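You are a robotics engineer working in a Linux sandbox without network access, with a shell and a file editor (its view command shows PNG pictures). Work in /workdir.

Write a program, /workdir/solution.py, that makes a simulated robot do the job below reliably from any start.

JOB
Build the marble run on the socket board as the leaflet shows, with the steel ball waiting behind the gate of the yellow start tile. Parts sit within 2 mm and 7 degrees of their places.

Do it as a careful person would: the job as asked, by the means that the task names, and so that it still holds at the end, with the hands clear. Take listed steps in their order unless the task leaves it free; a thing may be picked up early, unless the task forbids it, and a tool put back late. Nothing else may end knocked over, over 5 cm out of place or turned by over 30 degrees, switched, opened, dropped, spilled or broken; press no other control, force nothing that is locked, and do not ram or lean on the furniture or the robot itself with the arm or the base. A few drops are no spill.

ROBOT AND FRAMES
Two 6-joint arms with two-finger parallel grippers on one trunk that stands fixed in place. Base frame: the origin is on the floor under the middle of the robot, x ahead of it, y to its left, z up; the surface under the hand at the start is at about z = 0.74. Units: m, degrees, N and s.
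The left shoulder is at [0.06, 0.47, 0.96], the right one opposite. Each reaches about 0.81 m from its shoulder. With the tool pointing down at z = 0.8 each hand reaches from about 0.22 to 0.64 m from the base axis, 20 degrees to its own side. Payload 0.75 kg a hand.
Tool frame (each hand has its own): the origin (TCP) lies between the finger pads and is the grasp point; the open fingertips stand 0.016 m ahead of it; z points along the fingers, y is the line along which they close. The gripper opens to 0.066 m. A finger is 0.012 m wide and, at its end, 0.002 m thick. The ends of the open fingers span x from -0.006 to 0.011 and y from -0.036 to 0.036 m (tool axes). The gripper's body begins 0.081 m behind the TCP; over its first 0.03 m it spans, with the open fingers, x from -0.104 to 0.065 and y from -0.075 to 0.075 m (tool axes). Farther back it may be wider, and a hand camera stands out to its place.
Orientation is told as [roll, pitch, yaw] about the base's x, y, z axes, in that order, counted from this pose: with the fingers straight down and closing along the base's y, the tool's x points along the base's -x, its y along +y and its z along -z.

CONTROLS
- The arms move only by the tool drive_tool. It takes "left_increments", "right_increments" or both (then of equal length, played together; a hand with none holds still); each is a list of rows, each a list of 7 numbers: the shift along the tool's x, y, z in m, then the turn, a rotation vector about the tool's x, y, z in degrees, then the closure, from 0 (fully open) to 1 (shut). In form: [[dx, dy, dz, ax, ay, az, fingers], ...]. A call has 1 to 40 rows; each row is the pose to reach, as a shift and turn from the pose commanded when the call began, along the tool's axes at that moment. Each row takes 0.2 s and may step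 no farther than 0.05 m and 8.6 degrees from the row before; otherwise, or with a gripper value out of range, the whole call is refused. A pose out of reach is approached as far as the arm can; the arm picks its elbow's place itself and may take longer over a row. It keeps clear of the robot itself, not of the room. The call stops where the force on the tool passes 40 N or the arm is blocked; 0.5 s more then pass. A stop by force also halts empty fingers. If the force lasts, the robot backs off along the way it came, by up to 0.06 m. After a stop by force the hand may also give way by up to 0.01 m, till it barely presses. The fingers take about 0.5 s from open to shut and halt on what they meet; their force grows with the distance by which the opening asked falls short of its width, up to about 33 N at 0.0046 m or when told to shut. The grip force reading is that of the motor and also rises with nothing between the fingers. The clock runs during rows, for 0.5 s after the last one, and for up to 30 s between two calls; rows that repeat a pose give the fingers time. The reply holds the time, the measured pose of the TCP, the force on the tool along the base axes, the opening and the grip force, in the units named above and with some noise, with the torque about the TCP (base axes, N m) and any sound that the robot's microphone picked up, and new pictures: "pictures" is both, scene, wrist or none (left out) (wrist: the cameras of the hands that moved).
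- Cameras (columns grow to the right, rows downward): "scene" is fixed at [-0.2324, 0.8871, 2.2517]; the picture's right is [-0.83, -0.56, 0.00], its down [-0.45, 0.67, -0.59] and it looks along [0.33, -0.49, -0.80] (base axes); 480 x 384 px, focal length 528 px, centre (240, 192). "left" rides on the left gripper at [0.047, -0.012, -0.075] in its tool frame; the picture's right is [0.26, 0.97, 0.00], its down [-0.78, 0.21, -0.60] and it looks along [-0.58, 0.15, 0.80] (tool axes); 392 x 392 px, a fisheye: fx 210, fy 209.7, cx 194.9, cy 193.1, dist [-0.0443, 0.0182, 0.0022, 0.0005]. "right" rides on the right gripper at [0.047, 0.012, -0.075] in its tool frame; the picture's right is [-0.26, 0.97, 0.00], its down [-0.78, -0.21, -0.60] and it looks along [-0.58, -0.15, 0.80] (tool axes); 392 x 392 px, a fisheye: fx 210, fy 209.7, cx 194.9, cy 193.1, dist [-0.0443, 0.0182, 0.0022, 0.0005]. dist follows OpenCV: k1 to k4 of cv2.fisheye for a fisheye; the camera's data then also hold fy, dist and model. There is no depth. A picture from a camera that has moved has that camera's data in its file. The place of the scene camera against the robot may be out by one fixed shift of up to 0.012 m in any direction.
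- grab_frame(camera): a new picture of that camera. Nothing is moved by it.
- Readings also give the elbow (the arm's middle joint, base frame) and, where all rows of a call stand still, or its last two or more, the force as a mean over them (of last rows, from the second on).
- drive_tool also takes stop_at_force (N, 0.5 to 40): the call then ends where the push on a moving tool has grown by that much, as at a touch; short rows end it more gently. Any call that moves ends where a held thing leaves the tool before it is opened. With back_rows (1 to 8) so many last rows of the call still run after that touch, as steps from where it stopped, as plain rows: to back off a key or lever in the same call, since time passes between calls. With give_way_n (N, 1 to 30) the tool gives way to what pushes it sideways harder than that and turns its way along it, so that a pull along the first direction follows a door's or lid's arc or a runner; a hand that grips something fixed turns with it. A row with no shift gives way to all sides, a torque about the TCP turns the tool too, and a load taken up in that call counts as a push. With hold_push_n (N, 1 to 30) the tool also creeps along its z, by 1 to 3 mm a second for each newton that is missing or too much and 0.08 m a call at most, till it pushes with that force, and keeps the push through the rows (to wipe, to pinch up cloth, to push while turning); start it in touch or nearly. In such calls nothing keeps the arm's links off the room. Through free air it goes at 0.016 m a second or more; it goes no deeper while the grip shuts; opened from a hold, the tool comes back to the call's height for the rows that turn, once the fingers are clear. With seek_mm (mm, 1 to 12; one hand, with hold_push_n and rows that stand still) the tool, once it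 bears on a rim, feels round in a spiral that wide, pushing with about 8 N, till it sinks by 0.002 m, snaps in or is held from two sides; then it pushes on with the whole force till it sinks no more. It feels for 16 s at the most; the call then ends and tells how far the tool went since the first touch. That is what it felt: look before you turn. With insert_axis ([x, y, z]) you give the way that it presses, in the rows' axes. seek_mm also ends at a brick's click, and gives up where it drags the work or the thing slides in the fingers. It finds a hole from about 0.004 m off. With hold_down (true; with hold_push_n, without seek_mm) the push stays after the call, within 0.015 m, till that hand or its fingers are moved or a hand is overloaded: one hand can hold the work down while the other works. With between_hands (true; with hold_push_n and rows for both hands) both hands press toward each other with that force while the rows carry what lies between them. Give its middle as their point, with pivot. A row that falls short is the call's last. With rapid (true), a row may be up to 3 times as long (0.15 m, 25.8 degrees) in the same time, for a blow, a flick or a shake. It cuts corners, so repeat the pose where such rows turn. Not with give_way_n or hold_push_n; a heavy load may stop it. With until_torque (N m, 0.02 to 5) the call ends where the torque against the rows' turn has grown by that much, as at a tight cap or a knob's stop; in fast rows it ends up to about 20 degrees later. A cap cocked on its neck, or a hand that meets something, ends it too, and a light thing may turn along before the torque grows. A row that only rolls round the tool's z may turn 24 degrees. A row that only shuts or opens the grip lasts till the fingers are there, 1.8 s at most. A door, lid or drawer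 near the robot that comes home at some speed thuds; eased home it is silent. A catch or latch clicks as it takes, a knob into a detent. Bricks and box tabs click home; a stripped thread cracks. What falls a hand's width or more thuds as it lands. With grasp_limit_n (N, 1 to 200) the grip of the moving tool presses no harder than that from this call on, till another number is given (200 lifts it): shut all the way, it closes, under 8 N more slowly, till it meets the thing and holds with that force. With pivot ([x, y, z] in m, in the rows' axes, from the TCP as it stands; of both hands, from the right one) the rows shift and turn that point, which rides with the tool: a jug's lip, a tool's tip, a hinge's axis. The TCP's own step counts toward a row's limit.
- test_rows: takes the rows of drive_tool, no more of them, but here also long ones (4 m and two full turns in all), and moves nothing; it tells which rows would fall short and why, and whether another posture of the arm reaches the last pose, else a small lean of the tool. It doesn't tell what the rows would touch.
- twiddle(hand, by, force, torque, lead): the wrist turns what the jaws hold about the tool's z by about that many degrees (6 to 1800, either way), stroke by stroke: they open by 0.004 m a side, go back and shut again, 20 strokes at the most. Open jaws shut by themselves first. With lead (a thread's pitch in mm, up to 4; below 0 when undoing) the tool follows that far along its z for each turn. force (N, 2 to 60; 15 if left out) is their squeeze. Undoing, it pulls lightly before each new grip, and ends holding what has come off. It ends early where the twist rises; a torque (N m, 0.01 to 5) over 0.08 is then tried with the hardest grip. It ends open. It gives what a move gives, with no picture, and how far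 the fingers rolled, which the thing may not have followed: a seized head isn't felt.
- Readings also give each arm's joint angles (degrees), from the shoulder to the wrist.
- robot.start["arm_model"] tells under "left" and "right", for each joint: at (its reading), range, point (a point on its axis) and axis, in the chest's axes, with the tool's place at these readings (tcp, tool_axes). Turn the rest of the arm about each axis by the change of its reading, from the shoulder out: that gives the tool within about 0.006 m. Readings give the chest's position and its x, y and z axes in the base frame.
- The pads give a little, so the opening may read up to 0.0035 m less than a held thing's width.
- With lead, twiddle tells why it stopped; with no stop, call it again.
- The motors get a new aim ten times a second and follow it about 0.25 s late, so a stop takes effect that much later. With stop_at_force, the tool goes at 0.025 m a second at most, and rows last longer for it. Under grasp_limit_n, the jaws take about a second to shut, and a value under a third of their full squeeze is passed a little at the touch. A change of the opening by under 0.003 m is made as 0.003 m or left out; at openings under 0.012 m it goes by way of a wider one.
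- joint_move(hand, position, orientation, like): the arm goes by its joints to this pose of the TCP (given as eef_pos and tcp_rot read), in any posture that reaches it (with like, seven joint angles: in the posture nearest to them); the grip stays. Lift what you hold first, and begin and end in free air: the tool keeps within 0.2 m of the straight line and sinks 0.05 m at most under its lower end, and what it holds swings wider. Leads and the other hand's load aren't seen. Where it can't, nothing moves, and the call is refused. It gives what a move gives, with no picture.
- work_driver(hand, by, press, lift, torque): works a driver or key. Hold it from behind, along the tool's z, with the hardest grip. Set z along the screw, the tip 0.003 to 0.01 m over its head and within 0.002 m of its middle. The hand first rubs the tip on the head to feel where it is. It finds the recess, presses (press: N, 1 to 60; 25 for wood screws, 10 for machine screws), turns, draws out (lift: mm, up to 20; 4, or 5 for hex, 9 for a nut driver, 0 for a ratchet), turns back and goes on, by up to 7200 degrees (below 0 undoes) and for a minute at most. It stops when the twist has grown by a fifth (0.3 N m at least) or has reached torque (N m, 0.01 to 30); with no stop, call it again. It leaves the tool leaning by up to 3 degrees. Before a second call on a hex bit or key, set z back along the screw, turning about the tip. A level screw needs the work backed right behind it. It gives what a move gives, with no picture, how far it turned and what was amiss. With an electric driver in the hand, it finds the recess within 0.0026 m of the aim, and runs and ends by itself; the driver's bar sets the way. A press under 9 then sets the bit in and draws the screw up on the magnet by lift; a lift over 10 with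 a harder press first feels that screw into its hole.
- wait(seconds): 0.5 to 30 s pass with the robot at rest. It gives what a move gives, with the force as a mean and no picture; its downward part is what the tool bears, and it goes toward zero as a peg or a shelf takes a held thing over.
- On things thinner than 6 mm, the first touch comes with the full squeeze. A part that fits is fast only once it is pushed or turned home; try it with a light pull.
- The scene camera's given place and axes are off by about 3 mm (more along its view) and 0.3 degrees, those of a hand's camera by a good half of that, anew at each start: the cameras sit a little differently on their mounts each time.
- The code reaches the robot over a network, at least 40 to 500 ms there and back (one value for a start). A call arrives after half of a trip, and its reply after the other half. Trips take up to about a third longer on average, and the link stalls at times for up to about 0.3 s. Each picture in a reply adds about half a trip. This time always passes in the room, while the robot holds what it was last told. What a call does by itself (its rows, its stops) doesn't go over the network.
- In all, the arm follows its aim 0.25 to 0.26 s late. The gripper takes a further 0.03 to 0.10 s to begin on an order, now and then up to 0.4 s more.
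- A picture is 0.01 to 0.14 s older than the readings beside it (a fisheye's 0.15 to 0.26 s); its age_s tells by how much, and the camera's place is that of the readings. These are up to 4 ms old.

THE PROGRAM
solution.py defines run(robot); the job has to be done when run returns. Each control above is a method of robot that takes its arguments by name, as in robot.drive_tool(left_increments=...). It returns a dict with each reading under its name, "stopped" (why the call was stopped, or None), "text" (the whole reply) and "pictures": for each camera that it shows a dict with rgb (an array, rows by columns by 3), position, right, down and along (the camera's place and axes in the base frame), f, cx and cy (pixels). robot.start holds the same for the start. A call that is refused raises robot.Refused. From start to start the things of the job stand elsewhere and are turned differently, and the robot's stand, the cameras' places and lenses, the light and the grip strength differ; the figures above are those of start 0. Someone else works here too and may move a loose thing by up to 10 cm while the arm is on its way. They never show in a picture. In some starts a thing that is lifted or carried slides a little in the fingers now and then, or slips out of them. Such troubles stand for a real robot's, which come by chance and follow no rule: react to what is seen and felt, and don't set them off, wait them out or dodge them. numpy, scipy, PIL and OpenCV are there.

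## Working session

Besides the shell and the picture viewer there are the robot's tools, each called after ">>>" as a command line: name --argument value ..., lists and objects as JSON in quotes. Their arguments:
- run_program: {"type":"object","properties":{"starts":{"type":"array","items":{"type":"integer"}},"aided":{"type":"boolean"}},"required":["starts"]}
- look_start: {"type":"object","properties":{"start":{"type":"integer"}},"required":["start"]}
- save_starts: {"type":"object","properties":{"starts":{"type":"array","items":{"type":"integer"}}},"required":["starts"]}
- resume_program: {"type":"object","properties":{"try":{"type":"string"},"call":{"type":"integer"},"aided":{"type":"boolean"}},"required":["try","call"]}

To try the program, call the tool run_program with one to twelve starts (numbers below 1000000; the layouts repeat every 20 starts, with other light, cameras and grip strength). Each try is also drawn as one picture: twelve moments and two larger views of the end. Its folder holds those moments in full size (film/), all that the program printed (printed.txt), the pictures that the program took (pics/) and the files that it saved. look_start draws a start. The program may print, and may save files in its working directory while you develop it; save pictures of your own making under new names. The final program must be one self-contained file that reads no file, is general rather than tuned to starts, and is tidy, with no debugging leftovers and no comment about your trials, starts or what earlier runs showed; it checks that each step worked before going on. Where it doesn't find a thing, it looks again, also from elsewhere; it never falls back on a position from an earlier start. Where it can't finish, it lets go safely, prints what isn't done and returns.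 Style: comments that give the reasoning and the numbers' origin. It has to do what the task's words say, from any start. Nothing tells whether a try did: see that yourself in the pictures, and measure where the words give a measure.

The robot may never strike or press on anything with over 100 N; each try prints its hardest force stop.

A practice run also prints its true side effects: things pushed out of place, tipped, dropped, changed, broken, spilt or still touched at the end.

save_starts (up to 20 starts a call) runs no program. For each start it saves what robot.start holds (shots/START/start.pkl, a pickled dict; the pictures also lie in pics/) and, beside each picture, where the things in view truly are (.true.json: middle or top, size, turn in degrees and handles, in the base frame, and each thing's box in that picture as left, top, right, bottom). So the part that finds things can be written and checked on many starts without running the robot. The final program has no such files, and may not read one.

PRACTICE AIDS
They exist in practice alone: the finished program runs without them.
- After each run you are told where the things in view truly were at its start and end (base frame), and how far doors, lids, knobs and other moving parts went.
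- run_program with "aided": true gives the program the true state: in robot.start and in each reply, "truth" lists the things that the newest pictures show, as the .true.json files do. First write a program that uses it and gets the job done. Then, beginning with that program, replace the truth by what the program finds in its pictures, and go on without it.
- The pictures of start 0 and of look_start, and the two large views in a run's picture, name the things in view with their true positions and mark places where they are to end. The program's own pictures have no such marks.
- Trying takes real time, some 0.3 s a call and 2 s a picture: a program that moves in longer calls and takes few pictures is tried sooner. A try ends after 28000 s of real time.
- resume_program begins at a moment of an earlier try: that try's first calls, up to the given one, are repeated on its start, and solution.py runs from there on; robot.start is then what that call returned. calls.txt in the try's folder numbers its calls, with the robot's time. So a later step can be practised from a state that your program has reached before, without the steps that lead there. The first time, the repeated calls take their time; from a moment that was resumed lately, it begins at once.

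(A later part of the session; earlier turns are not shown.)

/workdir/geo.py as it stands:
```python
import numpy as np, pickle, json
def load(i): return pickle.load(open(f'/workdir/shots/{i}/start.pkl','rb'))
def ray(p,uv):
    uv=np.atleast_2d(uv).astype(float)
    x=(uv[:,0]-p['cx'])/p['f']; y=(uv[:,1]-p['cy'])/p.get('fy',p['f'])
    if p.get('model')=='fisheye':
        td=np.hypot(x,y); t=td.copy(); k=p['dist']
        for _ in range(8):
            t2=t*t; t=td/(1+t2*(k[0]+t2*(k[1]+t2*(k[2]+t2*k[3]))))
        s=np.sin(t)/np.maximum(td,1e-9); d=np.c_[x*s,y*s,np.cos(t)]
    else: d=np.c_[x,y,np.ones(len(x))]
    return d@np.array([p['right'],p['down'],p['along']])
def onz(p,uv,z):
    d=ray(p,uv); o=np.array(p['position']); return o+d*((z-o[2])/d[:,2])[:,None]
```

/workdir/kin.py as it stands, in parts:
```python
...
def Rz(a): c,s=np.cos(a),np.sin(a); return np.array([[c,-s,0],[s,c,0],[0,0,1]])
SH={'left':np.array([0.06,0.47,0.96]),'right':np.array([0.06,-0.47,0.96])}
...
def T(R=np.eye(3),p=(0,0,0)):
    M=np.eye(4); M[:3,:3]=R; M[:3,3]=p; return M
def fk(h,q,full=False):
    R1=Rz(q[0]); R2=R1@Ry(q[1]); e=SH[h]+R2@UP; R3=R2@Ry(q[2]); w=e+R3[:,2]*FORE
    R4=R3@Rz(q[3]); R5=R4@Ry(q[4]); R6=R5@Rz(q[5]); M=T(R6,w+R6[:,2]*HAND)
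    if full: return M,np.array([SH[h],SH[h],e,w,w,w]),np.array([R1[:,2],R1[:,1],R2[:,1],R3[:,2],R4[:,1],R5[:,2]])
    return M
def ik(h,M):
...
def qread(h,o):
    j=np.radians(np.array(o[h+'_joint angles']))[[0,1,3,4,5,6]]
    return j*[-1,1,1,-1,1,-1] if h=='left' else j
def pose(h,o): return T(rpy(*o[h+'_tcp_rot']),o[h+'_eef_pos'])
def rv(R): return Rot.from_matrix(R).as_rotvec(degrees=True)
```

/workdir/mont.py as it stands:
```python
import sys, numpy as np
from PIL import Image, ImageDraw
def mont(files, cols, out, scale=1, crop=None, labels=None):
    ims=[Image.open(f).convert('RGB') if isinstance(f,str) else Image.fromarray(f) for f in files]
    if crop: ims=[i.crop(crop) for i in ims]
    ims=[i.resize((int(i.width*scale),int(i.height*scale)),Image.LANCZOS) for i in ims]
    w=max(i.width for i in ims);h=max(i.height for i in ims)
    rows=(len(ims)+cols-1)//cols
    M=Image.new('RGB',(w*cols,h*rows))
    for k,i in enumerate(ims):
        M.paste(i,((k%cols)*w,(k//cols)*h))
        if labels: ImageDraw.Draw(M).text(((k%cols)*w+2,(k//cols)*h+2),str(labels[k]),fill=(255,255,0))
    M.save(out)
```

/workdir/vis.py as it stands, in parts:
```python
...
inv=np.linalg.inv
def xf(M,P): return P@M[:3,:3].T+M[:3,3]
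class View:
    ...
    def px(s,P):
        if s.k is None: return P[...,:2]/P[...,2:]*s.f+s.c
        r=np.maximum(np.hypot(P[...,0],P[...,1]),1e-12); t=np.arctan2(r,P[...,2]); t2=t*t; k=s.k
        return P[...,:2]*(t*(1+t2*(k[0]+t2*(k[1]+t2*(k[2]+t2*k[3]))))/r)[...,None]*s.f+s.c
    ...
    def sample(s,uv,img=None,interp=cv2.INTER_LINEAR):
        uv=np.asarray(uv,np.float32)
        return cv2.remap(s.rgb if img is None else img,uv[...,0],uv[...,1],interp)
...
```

```bash
cd /workdir; python3 -c "
import pickle
L=pickle.load(open('runs/005_start0/log.pkl','rb'))
std=('left_','right_','chest','clock','taken','left joints','right joints')
for i,(n,k,o,c) in enumerate(L):
    ex=[l for l in o['text'].split('\n') if not l.startswith(std)]
    if ex: print(i,n,o.get('clock'),ex,o.get('left_joint angles' if 'left_increments' in k else 'right_joint angles'), o['stopped'])
print([(i,n) for i,(n,k,o,c) in enumerate(L) if n.startswith('grab') and 'cal' not in n])
"; python3 -c "
from mont import *
import pickle
L=pickle.load(open('runs/005_start0/log.pkl','rb'))
I=[(i,list(o['pictures'].values())[0]['rgb']) for i,(n,k,o,c) in enumerate(L) if n.endswith(('under','riser'))]
mont([a for i,a in I],3,'v/a.png',scale=1.6,labels=[i for i,a in I])
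"
```

```text
90 drive_tool: 100.7 ["right hand out of reach, approached as far as the arm can: row 5 (row 5: the arm can't take that pose from this posture; short by 0.012 m and 5.0 degrees)"] [30.5, 12.0, 0.0, 143.3, 34.9, 2.9, -35.1] None
102 drive_tool: 116.0 ['stops so far: 1, the hardest at 40 N', 'stopped in row 4 (right hand): the force on the tool passed its limit at 40 N (the readings are from after the stop); the commanded pose is now the measured one'] [23.1, 41.5, 0.0, 85.2, -8.7, 55.2, 32.1] stopped in row 4 (right hand): the force on the tool passed its limit at 40 N (the readings are from after the stop); the commanded pose is now the measured one
104 drive_tool: 119.8 ['stops so far: 1, the hardest at 40 N'] [14.6, 33.4, 0.0, 106.5, 69.3, 32.5, -110.1] None
106 drive_tool: 123.6 ['stops so far: 1, the hardest at 40 N'] [18.6, 45.9, 0.0, 71.1, 0.4, 63.3, 19.5] None
108 drive_tool: 126.3 ['stops so far: 1, the hardest at 40 N'] [25.0, 34.3, 0.0, 107.6, -81.1, 16.5, 101.5] None
110 drive_tool: 129.1 ['stops so far: 1, the hardest at 40 N'] [28.9, 4.0, 0.0, 112.5, 0.0, 65.0, -0.4] None
111 drive_tool: 131.2 ['stops so far: 1, the hardest at 40 N'] [22.3, 25.2, 0.0, 110.4, 0.0, 45.8, 21.8] None
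113 drive_tool: 132.6 ['stops so far: 1, the hardest at 40 N'] [22.3, 25.2, 0.0, 110.3, 0.0, 45.8, 21.8] None
114 drive_tool: 133.8 ['stops so far: 1, the hardest at 40 N'] [22.2, 29.7, 0.0, 109.0, 0.1, 42.7, 21.8] None
116 drive_tool: 137.4 ['stops so far: 1, the hardest at 40 N'] [22.2, 29.8, 0.0, 108.8, 0.0, 42.4, 22.2] None
118 drive_tool: 139.6 ['stops so far: 1, the hardest at 40 N'] [22.2, 13.1, 0.0, 101.8, -0.1, 68.3, 22.2] None
120 drive_tool: 142.9 ["left hand out of reach, approached as far as the arm can: row 11 (row 11: the arm can't take that pose from this posture; short by 0.019 m and 5.0 degrees)", 'stops so far: 1, the hardest at 40 N'] [47.2, 9.3, 0.0, 113.9, -47.4, 4.2, 56.2] None
121 drive_tool: 145.8 ['stops so far: 1, the hardest at 40 N'] [48.7, 15.7, 0.0, 111.4, -2.3, -6.3, 1.9] None
123 drive_tool: 148.2 ['stops so far: 1, the hardest at 40 N'] [37.2, 32.8, 0.0, 107.1, -39.3, -50.9, 24.5] None
125 drive_tool: 150.4 ["right hand out of reach, approached as far as the arm can: row 6 (row 6: the arm can't take that pose from this posture; short by 0.008 m and 5.0 degrees)", 'stops so far: 1, the hardest at 40 N'] [51.4, 19.3, 0.0, 109.7, 16.3, -5.8, -14.1] None
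127 drive_tool: 152.1 ['stops so far: 1, the hardest at 40 N'] [48.9, 17.6, 0.0, 112.0, 11.8, -6.5, -9.0] None
128 drive_tool: 155.6 ['stops so far: 1, the hardest at 40 N'] [47.3, 9.5, 0.0, 114.3, -60.3, 3.3, -10.8] None
130 drive_tool: 157.2 ['stops so far: 1, the hardest at 40 N'] [51.6, 17.5, 0.0, 109.5, 23.7, -4.0, -21.1] None
[(34, 'grab_frame:fing'), (36, 'grab_frame:fing'), (38, 'grab_frame:fing'), (40, 'grab_frame:fing'), (42, 'grab_frame:fing'), (76, 'grab_frame:fing'), (78, 'grab_frame:fing'), (80, 'grab_frame:fing'), (82, 'grab_frame:fing'), (84, 'grab_frame:fing'), (87, 'grab_frame:parts'), (89, 'grab_frame:parts'), (91, 'grab_frame:parts'), (93, 'grab_frame:parts'), (95, 'grab_frame:parts'), (97, 'grab_frame:parts'), (99, 'grab_frame:parts'), (101, 'grab_frame:parts'), (103, 'grab_frame:parts'), (105, 'grab_frame:parts'), (107, 'grab_frame:parts'), (109, 'grab_frame:parts'), (112, 'grab_frame:riser'), (115, 'grab_frame:riser'), (117, 'grab_frame:riser'), (119, 'grab_frame:riser'), (122, 'grab_frame:under'), (124, 'grab_frame:under'), (126, 'grab_frame:under'), (129, 'grab_frame:under'), (131, 'grab_frame:under')]
```

View /workdir/v/a.png

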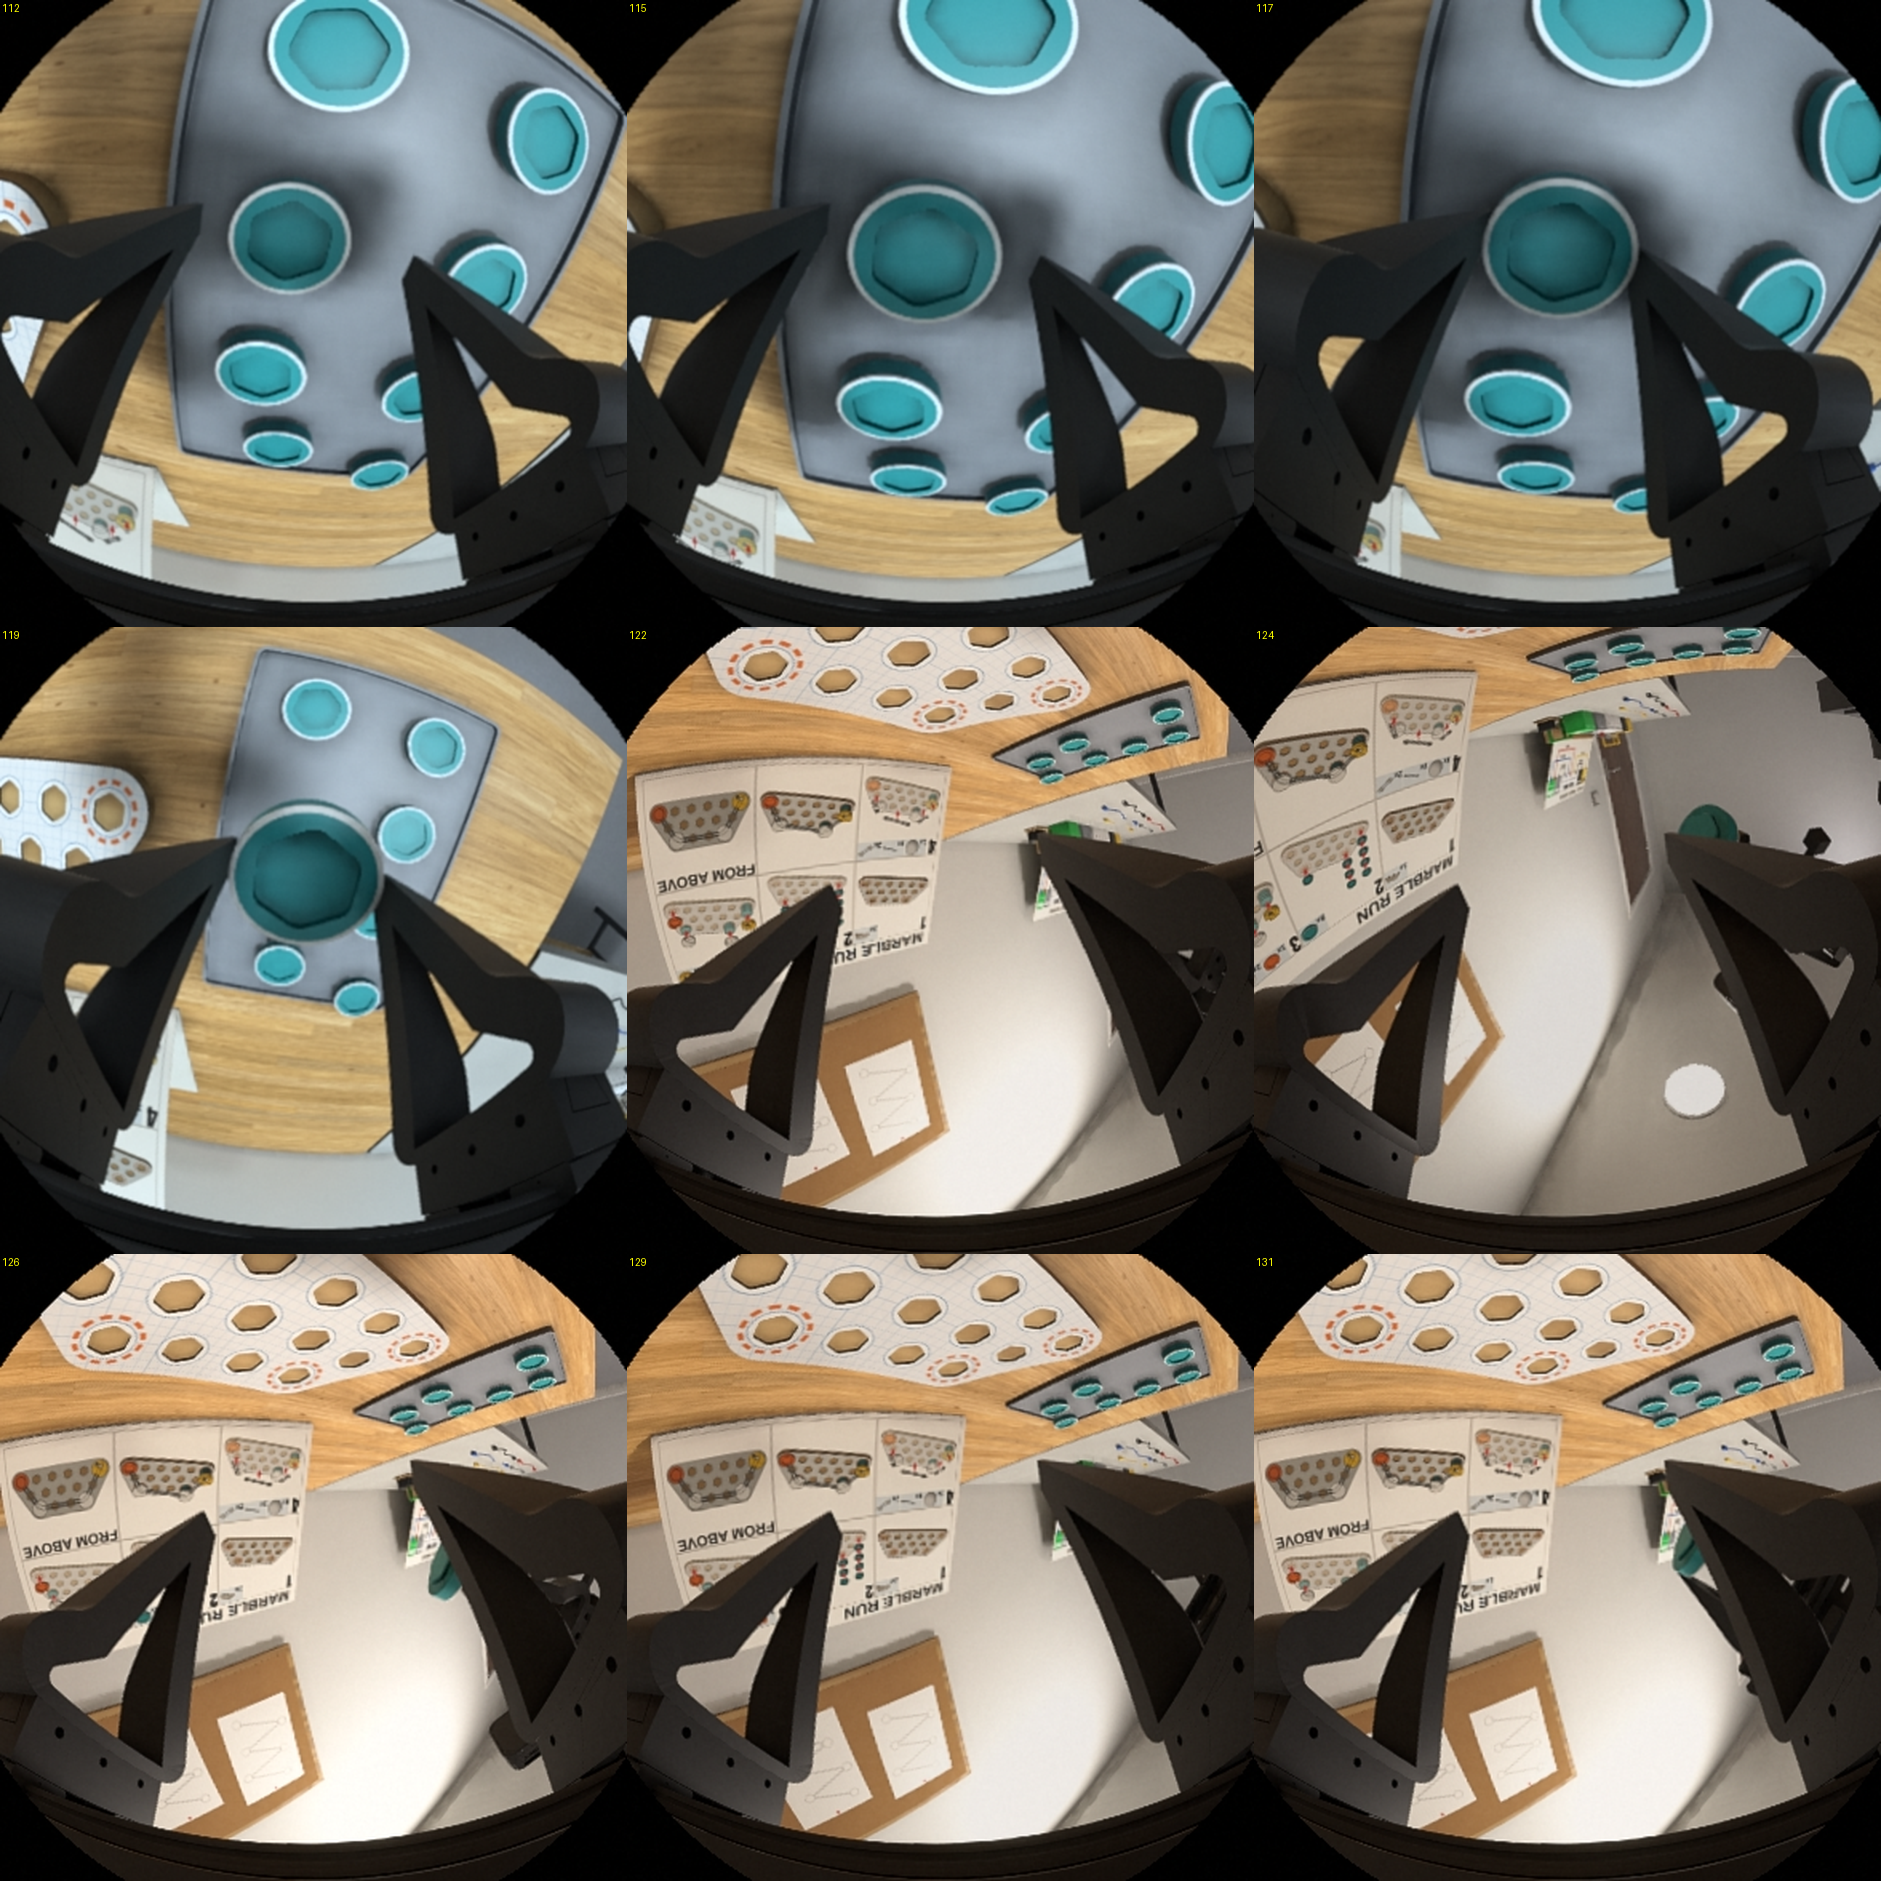

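```bash
cd /workdir; python3 -c "
from mont import *
import pickle
L=pickle.load(open('runs/005_start0/log.pkl','rb'))
I=[(i,list(L[i][2]['pictures'].values())[0]['rgb']) for i in (87,89,91,93,99,101,105,107,109)]
mont([a for i,a in I],3,'v/a.png',scale=1.9,labels=[i for i,a in I],crop=(20,10,372,300))
"
```

```text
(no output)
```

View /workdir/v/a.png

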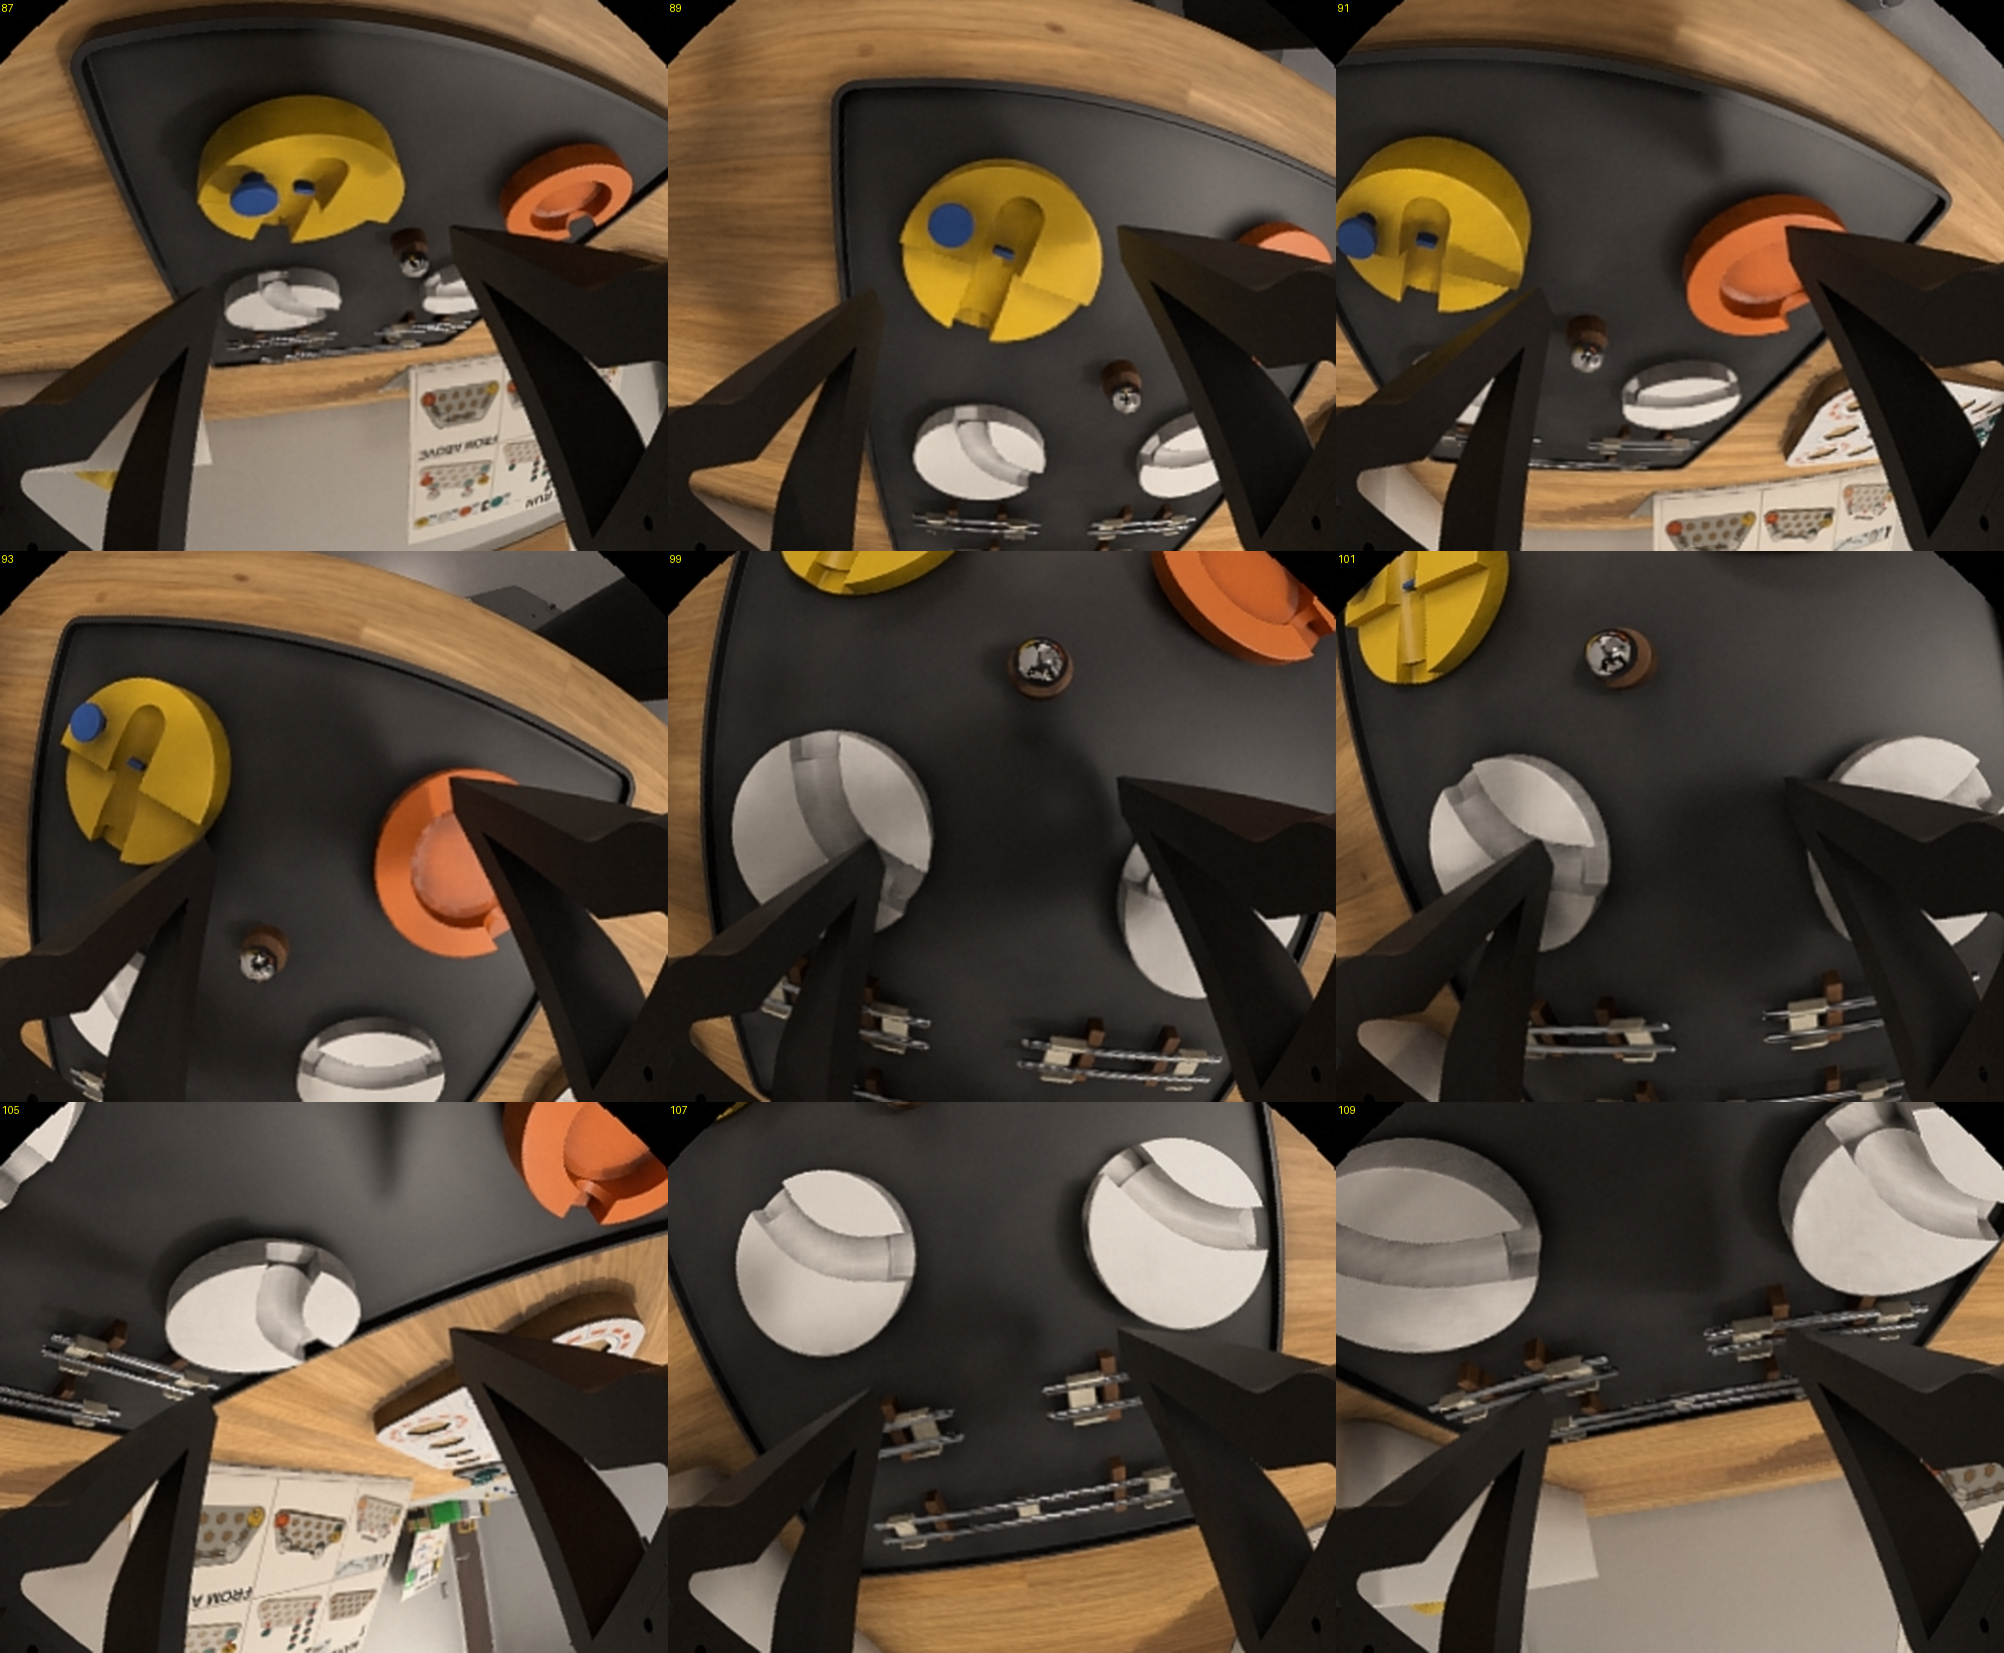

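```bash
cd /workdir; cat >> vis.py <<'E'

def exp6(x): return T(Rot.from_rotvec(x[3:]).as_matrix(),x[:3])
def log6(M): return np.r_[M[:3,3],Rot.from_matrix(M[:3,:3]).as_rotvec()]
class Edges:
    """points P, tangents T, across-direction N, colour weights W (response grows along N), tag G"""
    def __init__(s,P,Tn,N,W,G=0):
        s.P=np.asarray(P,float); b=lambda a:np.broadcast_to(np.asarray(a,float),s.P.shape).copy()
        s.T,s.N,s.W=b(Tn),b(N),b(W); s.G=np.broadcast_to(G,len(s.P)).copy()
    def __add__(s,o): return Edges(*[np.concatenate([getattr(s,k),getattr(o,k)]) for k in 'PTNWG'])
    def __getitem__(s,i): return Edges(*[getattr(s,k)[i] for k in 'PTNWG'])
    def moved(s,M): return Edges(xf(M,s.P),s.T@M[:3,:3].T,s.N@M[:3,:3].T,s.W,s.G)
def arc(r,z,W,n,a0=0,a1=360,G=0,c=(0,0)):
    a=np.radians(a0+(np.arange(n)+.5)*(a1-a0)/n); N=np.c_[np.cos(a),np.sin(a),0*a]
    return Edges(N*r+[c[0],c[1],z],np.c_[-N[:,1],N[:,0],0*a],N,W,G)
def seg(a,b,N,W,n,G=0):
    a,b=np.array(a,float),np.array(b,float); t=(np.arange(n)[:,None]+.5)/n
    return Edges(a+(b-a)*t,(b-a)/np.linalg.norm(b-a),N,W,G)
def total(l):
    return Edges(*[np.concatenate([getattr(e,k) for e in l]) for k in 'PTNWG'])
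def hexagon(ap,z,W,n,G=0):
    h=ap*0.577*0.78
    return total([seg((ap,-h,z),(ap,h,z),(1,0,0),W,n,G).moved(T(Rz(k*np.pi/3))) for k in range(6)])
SOCK=np.array([(x*0.06,y*0.0519615,0) for y,n in ((-1,6),(0,5),(1,4)) for x in np.arange(n)-(n-1)/2])
def normals(v,M,E):
    uv=v.px(xf(M,E.P)); t=v.px(xf(M,E.P+1e-4*E.T))-uv; a=v.px(xf(M,E.P+1e-4*E.N))-uv
    t/=np.linalg.norm(t,axis=1,keepdims=True)+1e-12; n=np.c_[-t[:,1],t[:,0]]
    k=(n*a).sum(1)*1e4
    return uv,t,n*np.sign(k)[:,None],np.abs(k)
def find_edges(v,M,E,span):
    uv,t,n,k=normals(v,M,E)
    s=np.arange(-span-1.5,span+1.51,0.5); g=uv[:,None]+n[:,None]*s[None,:,None]
    I=sum(v.sample(g+t[:,None]*d,interp=cv2.INTER_CUBIC) for d in (-1,0,1))/3
    c=np.einsum('nsc,nc->ns',I,E.W); d=c[:,2:]-c[:,:-2]; d=(d[:,:-2]+2*d[:,1:-1]+d[:,2:])/4; s=s[2:-2]
    peak=(d[:,1:-1]>=d[:,:-2])&(d[:,1:-1]>d[:,2:])
    j=np.argmax(np.where(peak,d[:,1:-1]*np.exp(-.5*(s[1:-1]/span)**2),-1),1)+1; r=np.arange(len(j))
    a,b,c_=d[r,j-1],d[r,j],d[r,j+1]
    off=s[j]+0.25*(a-c_)/np.minimum(a-2*b+c_,-1e-6)
    good=peak[r,j-1]&(b>0)&(np.linalg.norm(uv-v.c,axis=1)<205)&(uv.min(1)>4)&(uv.max(1)<387)
    return uv+n*off[:,None],n,np.where(good,b,0),k
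def fit(v,M,E,spans=(6,3,2),prior=None,bias=False,minb=4):
    M0=M
    for span in spans:
        q,n,b,k=find_edges(v,M,E,span); ok=b>minb
        P,q,n,k=E.P[ok],q[ok],n[ok],k[ok]; w0=np.minimum(b[ok]/max(np.median(b[ok]),1),1)
        for it in range(4):
            u=v.px(xf(M,P)); r=((q-u)*n).sum(1)
            J=np.stack([((v.px(xf(M@exp6(1e-6*e),P))-u)*n).sum(1)*1e6 for e in np.eye(6)],1)
            if bias: 
                J=np.c_[J,np.ones(len(r))]
                if it==0 and span==spans[0]: bb=0
                r=r-bb
            c=max(0.3,span/3/(1+it)); w=w0/(1+(r/c)**2)**2
            H=J.T@(J*w[:,None]); g=J.T@(w*r)
            if prior is not None: H[:6,:6]+=np.diag(prior); g[:6]-=prior*log6(inv(M0)@M)
            x=np.linalg.solve(H+1e-6*np.eye(len(H)),g); M=M@exp6(x[:6])
            if bias: bb+=x[6]
    return M,dict(r=r,ok=ok,w=w,H=H,q=q,k=k,b=b,bias=bb if bias else 0)
def draw(v,items,S=3):
    img=np.ascontiguousarray(cv2.resize(np.clip(v.rgb,0,255).astype(np.uint8),None,fx=S,fy=S,interpolation=cv2.INTER_CUBIC))
    for uv,col in items:
        for p in np.atleast_2d(uv):
            if np.all(np.isfinite(p)) and np.abs(p).max()<2000: cv2.circle(img,(int(((p[0]+.5)*S-.5)*8),int(((p[1]+.5)*S-.5)*8)),8,col,-1,cv2.LINE_AA,3)
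    return img
E
cat > c1.py <<'E'
from vis import *
import pickle
np.set_printoptions(precision=2,suppress=True,linewidth=200)
L=pickle.load(open('runs/005_start0/log.pkl','rb'))
B=T(Rz(np.radians(-94)),[0.489,0.026,0.756])
BE=total([hexagon(0.015,0,(0,0,1),5,i).moved(T(p=s)) for i,s in enumerate(SOCK)])
out=[];ims=[]
for i,(n,k,o,c) in enumerate(L):
    if 'left_eef_pos' in o: last=o
    if n.endswith(':cal'):
        h=k['camera']; v=View(o['pictures'][h]); M=inv(v.C)@B
        M,f=fit(v,M,BE,(16,12,8,5,3,2,2),bias=True)
        Ct=B@inv(M); inl=np.abs(f['r'])<0.7
        X=inv(pose(h,last))@v.C
        print(i,h[0],inl.sum(),'%.2f b%.2f'%(f['r'][inl].std(),f['bias']),'dcam',(Ct-v.C)[:3,3]*1e3,rv(Ct[:3,:3]@v.C[:3,:3].T),'dtcp',((Ct-v.C)@inv(X))[:3,3]*1e3,'q',np.degrees(qread(h,last)).round(0))
        out.append((i,h,v.C,Ct,last,c[h],inl.sum()))
        if i in (8,22,28,64): ims.append(draw(v,[(v.px(xf(M,BE.P)),(255,0,0)),(f['q'][inl],(0,255,0))],2))
pickle.dump(out,open('cal0.pkl','wb'))
from mont import *
mont(ims,2,'v/a.png')
E
python3 c1.py
```

```text
4 l 278 0.13 b-0.30 dcam [3.38 4.19 0.03] [ 0.18  0.57 -0.33] dtcp [ 2.53  4.14 -0.52] q [-38.  30.  89.   0.  58.   0.]
6 l 239 0.13 b-0.36 dcam [3.24 4.37 0.36] [ 0.29  0.5  -0.3 ] dtcp [ 2.54  4.43 -0.22] q [-38.  32.  94.   1.  46.  -5.]
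8 l 314 0.11 b-0.33 dcam [ 3.51  3.82 -0.05] [ 0.23  0.54 -0.3 ] dtcp [ 2.7   3.87 -0.6 ] q [-38.  32.  89.  -0.  54.   4.]
10 l 265 0.12 b-0.35 dcam [3.9  4.39 0.02] [ 0.38  0.32 -0.32] dtcp [ 3.4   4.42 -0.54] q [-37.  41.  70.  -0.  50.   1.]
12 l 130 0.12 b-0.50 dcam [2.72 6.21 0.16] [ 0.75  0.37 -0.23] dtcp [ 2.45  6.59 -0.11] q [-42.  48.  69.  21.  49. -55.]
14 l 147 0.10 b-0.50 dcam [ 3.65  5.13 -0.03] [ 0.36  0.3  -0.37] dtcp [ 3.23  5.06 -0.49] q [-38.  46.  71.   6.  46. -14.]
16 l 345 0.13 b-0.38 dcam [ 5.12  3.72 -0.67] [ 0.27  0.29 -0.36] dtcp [ 4.56  3.71 -1.09] q [-47.  44.  68.  -0.  57.   0.]
18 l 307 0.16 b-0.44 dcam [5.14 3.55 0.15] [ 0.31  0.24 -0.33] dtcp [ 4.65  3.55 -0.32] q [-47.  44.  72.  -1.  45.   4.]
20 l 281 0.14 b-0.42 dcam [ 4.92  4.1  -0.32] [ 0.35  0.26 -0.33] dtcp [ 4.46  4.18 -0.76] q [-47.  44.  73.   2.  51.  -8.]
22 l 163 0.10 b-0.41 dcam [ 5.58  4.23 -0.09] [ 0.54  0.07 -0.25] dtcp [ 5.32  4.22 -0.65] q [-45.  46.  67.   0.  29.  -0.]
24 l 159 0.12 b-0.49 dcam [5.39 5.1  0.1 ] [ 0.7   0.02 -0.11] dtcp [ 5.32  5.28 -0.34] q [-47.  51.  67.  25.  24. -35.]
26 l 218 0.16 b-0.48 dcam [ 5.51  3.91 -0.22] [ 0.43  0.08 -0.29] dtcp [ 5.2   3.81 -0.69] q [-45.  50.  71.  -1.  22.   1.]
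28 l 316 0.13 b-0.36 dcam [ 4.66  3.46 -0.49] [ 0.17  0.38 -0.36] dtcp [ 4.01  3.4  -0.85] q [-43.  46.  63.   0.  70.  -0.]
30 l 257 0.15 b-0.47 dcam [3.74 5.46 0.  ] [ 0.36  0.4  -0.35] dtcp [ 3.23  5.53 -0.43] q [-44.  46.  72.   5.  56. -28.]
32 l 324 0.13 b-0.38 dcam [ 4.59  4.19 -0.42] [ 0.17  0.44 -0.35] dtcp [ 3.88  4.13 -0.84] q [-43.  46.  68.   0.  64.  -2.]
46 r 299 0.16 b-0.23 dcam [ 2.68 -0.54  2.13] [-0.76  0.11  2.43] dtcp [1.46 0.38 1.71] q [44. 36. 78. -0. 63.  0.]
48 r 194 0.16 b-0.30 dcam [ 2.35 -0.84  2.23] [-1.05  0.01  2.42] dtcp [1.99 0.53 2.07] q [44. 37. 85. -6. 48. 28.]
50 r 301 0.15 b-0.24 dcam [ 2.89 -0.53  2.43] [-0.79  0.09  2.45] dtcp [1.77 0.5  2.04] q [44. 38. 80. -0. 59.  4.]
52 r 268 0.11 b-0.27 dcam [1.88 0.03 1.76] [-1.14 -0.28  2.26] dtcp [0.64 1.52 1.32] q [40. 44. 66. -0. 47.  0.]
54 r 168 0.15 b-0.37 dcam [ 1.93 -0.02  1.88] [-1.32 -0.36  2.19] dtcp [1.08 1.8  1.67] q [ 42.  45.  75. -11.  32.  19.]
56 r 214 0.14 b-0.33 dcam [1.7  0.14 1.66] [-0.95 -0.34  2.33] dtcp [0.16 1.69 1.26] q [ 39.  47.  66.   4.  43. -10.]
58 r 344 0.15 b-0.30 dcam [ 2.17 -0.75  2.68] [-0.91 -0.13  2.35] dtcp [0.51 0.41 2.1 ] q [50. 47. 63.  0. 54. -0.]
60 r 385 0.15 b-0.34 dcam [1.89 0.31 2.65] [-0.65 -0.19  2.57] dtcp [-0.79  1.19  2.03] q [ 47.  47.  68.  12.  46. -31.]
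62 r 342 0.15 b-0.34 dcam [ 1.78 -0.95  1.62] [-0.88 -0.14  2.41] dtcp [0.06 0.33 1.06] q [50. 47. 67. -0. 48.  1.]
64 r 249 0.12 b-0.31 dcam [ 1.1  -0.07  1.68] [-1.23 -0.65  2.06] dtcp [-0.43  1.7   1.33] q [46. 48. 63.  0. 30. -0.]
66 r 216 0.14 b-0.37 dcam [ 1.45 -0.14  1.88] [-1.44 -0.69  1.88] dtcp [0.43 1.7  1.77] q [ 47.  49.  71. -20.  21.  27.]
68 r 271 0.14 b-0.36 dcam [1.03 0.29 1.7 ] [-1.15 -0.59  2.2 ] dtcp [-0.77  2.13  1.26] q [45. 49. 68.  5. 24. -8.]
70 r 309 0.14 b-0.25 dcam [ 2.37 -0.11  2.2 ] [-0.77  0.06  2.33] dtcp [1.24 0.71 1.81] q [44. 49. 56.  0. 73. -0.]
72 r 242 0.16 b-0.34 dcam [ 2.26 -0.99  2.15] [-0.99  0.04  2.33] dtcp [2.18 0.04 2.1 ] q [45. 49. 64. -4. 63. 32.]
74 r 268 0.18 b-0.29 dcam [ 2.37 -0.22  2.24] [-0.82  0.07  2.37] dtcp [1.44 0.78 1.89] q [43. 49. 59. -1. 68.  8.]
```

```bash
cd /workdir; cat > c2.py <<'E'
from vis import *
import pickle,sys
from scipy.optimize import least_squares
np.set_printoptions(precision=2,suppress=True,linewidth=200)
D=pickle.load(open('cal0.pkl','rb'))
B=T(Rz(np.radians(-94)),[0.489,0.026,0.756])
def meanT(Ms): return T(Rot.from_matrix([m[:3,:3] for m in Ms]).mean().as_matrix(),np.mean([m[:3,3] for m in Ms],0))
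def grav(h,q):
    M,P,A=fk(h,q,True); e,w=P[2],P[3]
    pts=[((P[0]+e)/2,0.8,1),((e+w)/2,0.8,2),(w+M[:3,2]*0.09,0.9,5)]
    return np.array([sum(np.cross(p-P[j],[0,0,-9.81*m])@A[j] for p,m,l in pts if l>=j) for j in range(6)])
X={h:meanT([inv(pose(h,d[4]))@d[2] for d in D if d[1]==h]) for h in SH}
for h in X: print(h,X[h][:3,3]*1e3,rv(X[h][:3,:3]))
for flex in (0,1):
  def res(x):
    Bx=B@exp6(np.r_[x[0:3],0,0,x[3]]); r=[]
    for i,h,C,Ct,o,cmd,n in D:
        y=x[4:20] if h=='left' else x[20:36]
        q=ik(h,C@inv(X[h])); qt=q+y[:6]+flex*np.r_[0,y[12:16],0]*grav(h,q)
        Cm=fk(h,qt)@X[h]@exp6(y[6:12]); Cmeas=Bx@inv(B)@Ct
        r.append(np.r_[((Cmeas-Cm)@inv(X[h]))[:3,3]*1e3,rv(Cmeas[:3,:3]@Cm[:3,:3].T)*3])
    pr=np.r_[[1/.0005]*2,1/.0003,1/.008,*([1/.03]*6+[1/.001]*3+[1/.002]*3+[1/.01]*4)*2]*0.2
    return np.r_[np.ravel(r),x*pr]
  s=least_squares(res,np.zeros(36)); x=s.x; r=s.fun[:-36].reshape(-1,6)
  print('flex',flex,'rms',r.std(0),'board',x[:3]*1e3,np.degrees(x[3]))
  for y in (x[4:20],x[20:36]): print(np.degrees(y[:6]),y[6:9]*1e3,np.degrees(y[9:12]),np.degrees(y[12:]))
for d,e in zip(D,r): print(d[0],e*[1,1,1,1/3,1/3,1/3],'cmd-read',np.degrees(ik(d[1],d[5])-ik(d[1],d[2]@inv(X[d[1]]))))
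E
python3 c2.py
```

```text
left [ 47.02 -12.52 -75.51] [-31.28 -24.    72.5 ]
right [ 46.73  12.42 -74.41] [-25.76 -33.52 100.76]
flex 0 rms [0.12 0.17 0.25 0.23 0.2  0.1 ] board [ 0.08 -2.22 -0.33] -0.33464086859039827
[ 0.18 -0.19  0.41 -0.05  0.36  0.9 ] [2.58 1.37 2.01] [-0.08 -0.12 -0.12] [-0. -0. -0. -0.]
[ 0.32  0.   -0.17 -0.49  0.88 -1.54] [0.56 1.56 0.25] [-0.15  0.11  0.07] [0. 0. 0. 0.]
flex 1 rms [0.13 0.16 0.23 0.16 0.2  0.1 ] board [ 0.19 -2.17 -0.1 ] -0.3326050843686449
[ 0.18 -0.38  0.63 -0.07  0.38  0.9 ] [2.52 1.61 1.71] [-0.05 -0.11 -0.11] [ 0.03 -0.07 -0.36 -0.2 ]
[ 0.31  0.23 -0.54 -0.49  0.95 -1.56] [ 0.55  1.92 -0.21] [-0.15  0.11  0.07] [-0.02  0.09 -0.41 -0.39]
4 [-0.06  0.18  0.03  0.01  0.1   0.  ] cmd-read [ 0.1  -1.46 -0.16 -0.1  -0.21  0.01]
6 [0.04 0.14 0.3  0.05 0.08 0.03] cmd-read [-0.14 -0.06  0.19  0.05 -0.39 -0.13]
8 [-0.02  0.08 -0.05  0.04  0.06  0.04] cmd-read [ 0.1   0.08 -0.99 -0.1   0.32  0.04]
10 [-0.26  0.05  0.09  0.05  0.02  0.02] cmd-read [-0.1  -0.57 -0.48  0.27 -0.3  -0.64]
12 [-0.03 -0.18  0.23  0.14  0.08  0.01] cmd-read [-0.29 -0.35 -0.71  0.51  0.21 -0.54]
14 [-0.04 -0.14  0.11 -0.03 -0.03 -0.06] cmd-read [ 0.25 -2.84 -0.22 -0.62  0.15  0.72]
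16 [-0.02  0.13 -0.41 -0.05 -0.05 -0.02] cmd-read [-0.27 -2.74 -0.82  0.07 -0.07 -0.01]
18 [-0.04  0.07  0.31 -0.06 -0.01  0.01] cmd-read [ 0.13 -0.22  0.01 -0.41 -0.42  0.4 ]
20 [ 0.14  0.02 -0.13 -0.01 -0.06  0.01] cmd-read [-0.05 -2.61 -0.59 -0.01  0.45 -0.14]
22 [ 0.03  0.14 -0.15 -0.01  0.05 -0.02] cmd-read [ 0.13 -0.06 -1.18 -0.19 -0.21  0.18]
24 [ 0.04 -0.04  0.07 -0.03  0.04  0.01] cmd-read [-0.24 -0.34  0.01  0.61 -0.27 -0.59]
26 [ 0.12 -0.31 -0.16 -0.11  0.04 -0.06] cmd-read [ 0.02 -2.83 -0.47  0.18  0.41 -0.16]
28 [ 0.08 -0.42 -0.17 -0.05 -0.11 -0.02] cmd-read [ 0.22 -2.3  -0.69 -0.18  0.02  0.02]
30 [ 0.02  0.15  0.14  0.02  0.02 -0.02] cmd-read [-0.22 -1.95 -0.27  0.21 -0.16 -0.3 ]
32 [ 0.17  0.1  -0.18 -0.05 -0.04 -0.01] cmd-read [ 0.25 -1.98 -0.47 -0.19 -0.18  0.27]
46 [-0.16 -0.08 -0.17 -0.02 -0.05  0.02] cmd-read [ 0.06 -2.18  0.63  0.12 -0.66 -0.14]
48 [-0.28  0.21  0.16 -0.06  0.04  0.03] cmd-read [ 0.08 -0.37  0.29 -0.3  -0.11  0.42]
50 [ 0.06 -0.    0.15 -0.04 -0.03  0.02] cmd-read [ 0.18 -0.58 -0.33  0.08 -0.09 -0.12]
52 [-0.01 -0.07 -0.18 -0.04 -0.05 -0.02] cmd-read [ 0.02 -0.8  -0.12  0.06 -0.69 -0.08]
54 [-0.04  0.22 -0.   -0.   -0.    0.01] cmd-read [ 0.28 -0.61  0.46 -0.49 -0.52  0.42]
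56 [-0.14 -0.18 -0.21  0.05 -0.1  -0.02] cmd-read [-0.06 -0.83 -0.08  0.24 -0.21 -0.1 ]
58 [ 0.29 -0.17  0.44  0.04  0.15  0.02] cmd-read [ 0.41 -2.33 -0.79 -0.05 -0.12  0.29]
60 [0.07 0.1  0.52 0.06 0.09 0.09] cmd-read [ 0.09 -0.07 -0.28  0.39 -0.37 -0.38]
62 [-0.18 -0.28 -0.6   0.07  0.17  0.06] cmd-read [ 0.28 -1.26 -0.87 -0.3   0.17  0.5 ]
64 [ 0.09 -0.09  0.04  0.04 -0.   -0.05] cmd-read [-0.15 -0.65 -0.5  -0.15 -0.33  0.12]
66 [ 0.01  0.15  0.11  0.05  0.04 -0.03] cmd-read [ 0.23  0.05 -0.25 -0.7  -0.4   0.94]
68 [-0.09  0.08 -0.04  0.02  0.03 -0.01] cmd-read [-0.07 -0.7  -1.29  0.14  0.19  0.01]
70 [ 0.17  0.04 -0.15 -0.02 -0.08 -0.  ] cmd-read [-0.11 -1.7  -0.6  -0.18  0.03  0.11]
72 [ 0.28 -0.04  0.02 -0.1   0.   -0.02] cmd-read [ 0.08 -1.53  0.32 -0.09 -0.39  0.25]
74 [ 0.12  0.16 -0.07 -0.03 -0.04  0.03] cmd-read [-0.21 -0.7  -0.19  0.12 -0.13 -0.26]
```

```bash
cd /workdir; cat > c3.py <<'E'
from vis import *
from geo import load
import pickle
from mont import *
np.set_printoptions(precision=2,suppress=True,linewidth=200)
for i in range(8):
    s=load(i); 
    for h in SH:
        v=View(s['pictures'][h]); X=inv(pose(h,s))@v.C; print(i,h,X[:3,3]*1e3,rv(X[:3,:3]),s[h+'_finger_gap'],end=' | ')
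    print()
ims=[load(i)['pictures']['left']['rgb'] for i in range(8)]
ims=[(255*(a/255.)**.6).astype(np.uint8) for a in ims]
for a in ims: a[130,::4]=a[160,::4]=a[::4,125]=a[::4,255]=(255,0,0)
mont(ims,2,'v/a.png',scale=4,crop=(95,115,290,195))
L=pickle.load(open('runs/005_start0/log.pkl','rb'))
I=[(255*(L[i][2]['pictures']['left']['rgb']/255.)**.5).astype(np.uint8) for i in (32,36,40)]
print([L[i-1][2]['left_finger_gap'] for i in (32,34,36,38,40,42)],[L[i-1][2]['right_finger_gap'] for i in (74,76,78,80,82,84)])
mont(I,3,'v/b.png',scale=1.7)
E
python3 c3.py
```

```text
0 left [ 47.   -12.51 -75.59] [-31.23 -24.07  72.47] 0.066 | 0 right [ 46.5   12.83 -74.39] [-25.86 -33.41 100.84] 0.066 | 
1 left [ 47.03 -12.05 -75.35] [-31.03 -23.95  72.51] 0.066 | 1 right [ 47.52  13.25 -74.59] [-25.66 -33.36 100.81] 0.066 | 
2 left [ 47.23 -12.71 -75.71] [-31.05 -24.03  72.51] 0.066 | 2 right [ 46.74  13.03 -74.54] [-25.58 -33.45 100.87] 0.066 | 
3 left [ 47.17 -12.85 -75.53] [-31.15 -23.84  72.43] 0.066 | 3 right [ 46.53  12.73 -74.31] [-25.6  -33.34 100.81] 0.066 | 
4 left [ 46.99 -12.97 -75.4 ] [-31.23 -24.02  72.46] 0.066 | 4 right [ 46.49  13.1  -74.12] [-25.66 -33.4  100.8 ] 0.066 | 
5 left [ 47.1  -12.39 -75.51] [-31.21 -23.95  72.41] 0.0659 | 5 right [ 47.88  12.27 -74.73] [-25.74 -33.41 100.8 ] 0.0659 | 
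6 left [ 47.27 -12.42 -75.72] [-31.22 -23.88  72.35] 0.0659 | 6 right [ 46.69  12.45 -74.77] [-25.72 -33.21 100.71] 0.0659 | 
7 left [ 47.46 -12.21 -75.62] [-31.19 -23.91  72.5 ] 0.0659 | 7 right [ 47.79  12.25 -74.46] [-25.59 -33.31 100.82] 0.0659 | 
[0.066, 0.05, 0.033, 0.017, 0.0, 0.0658] [0.066, 0.05, 0.033, 0.017, 0.0, 0.0655]
```

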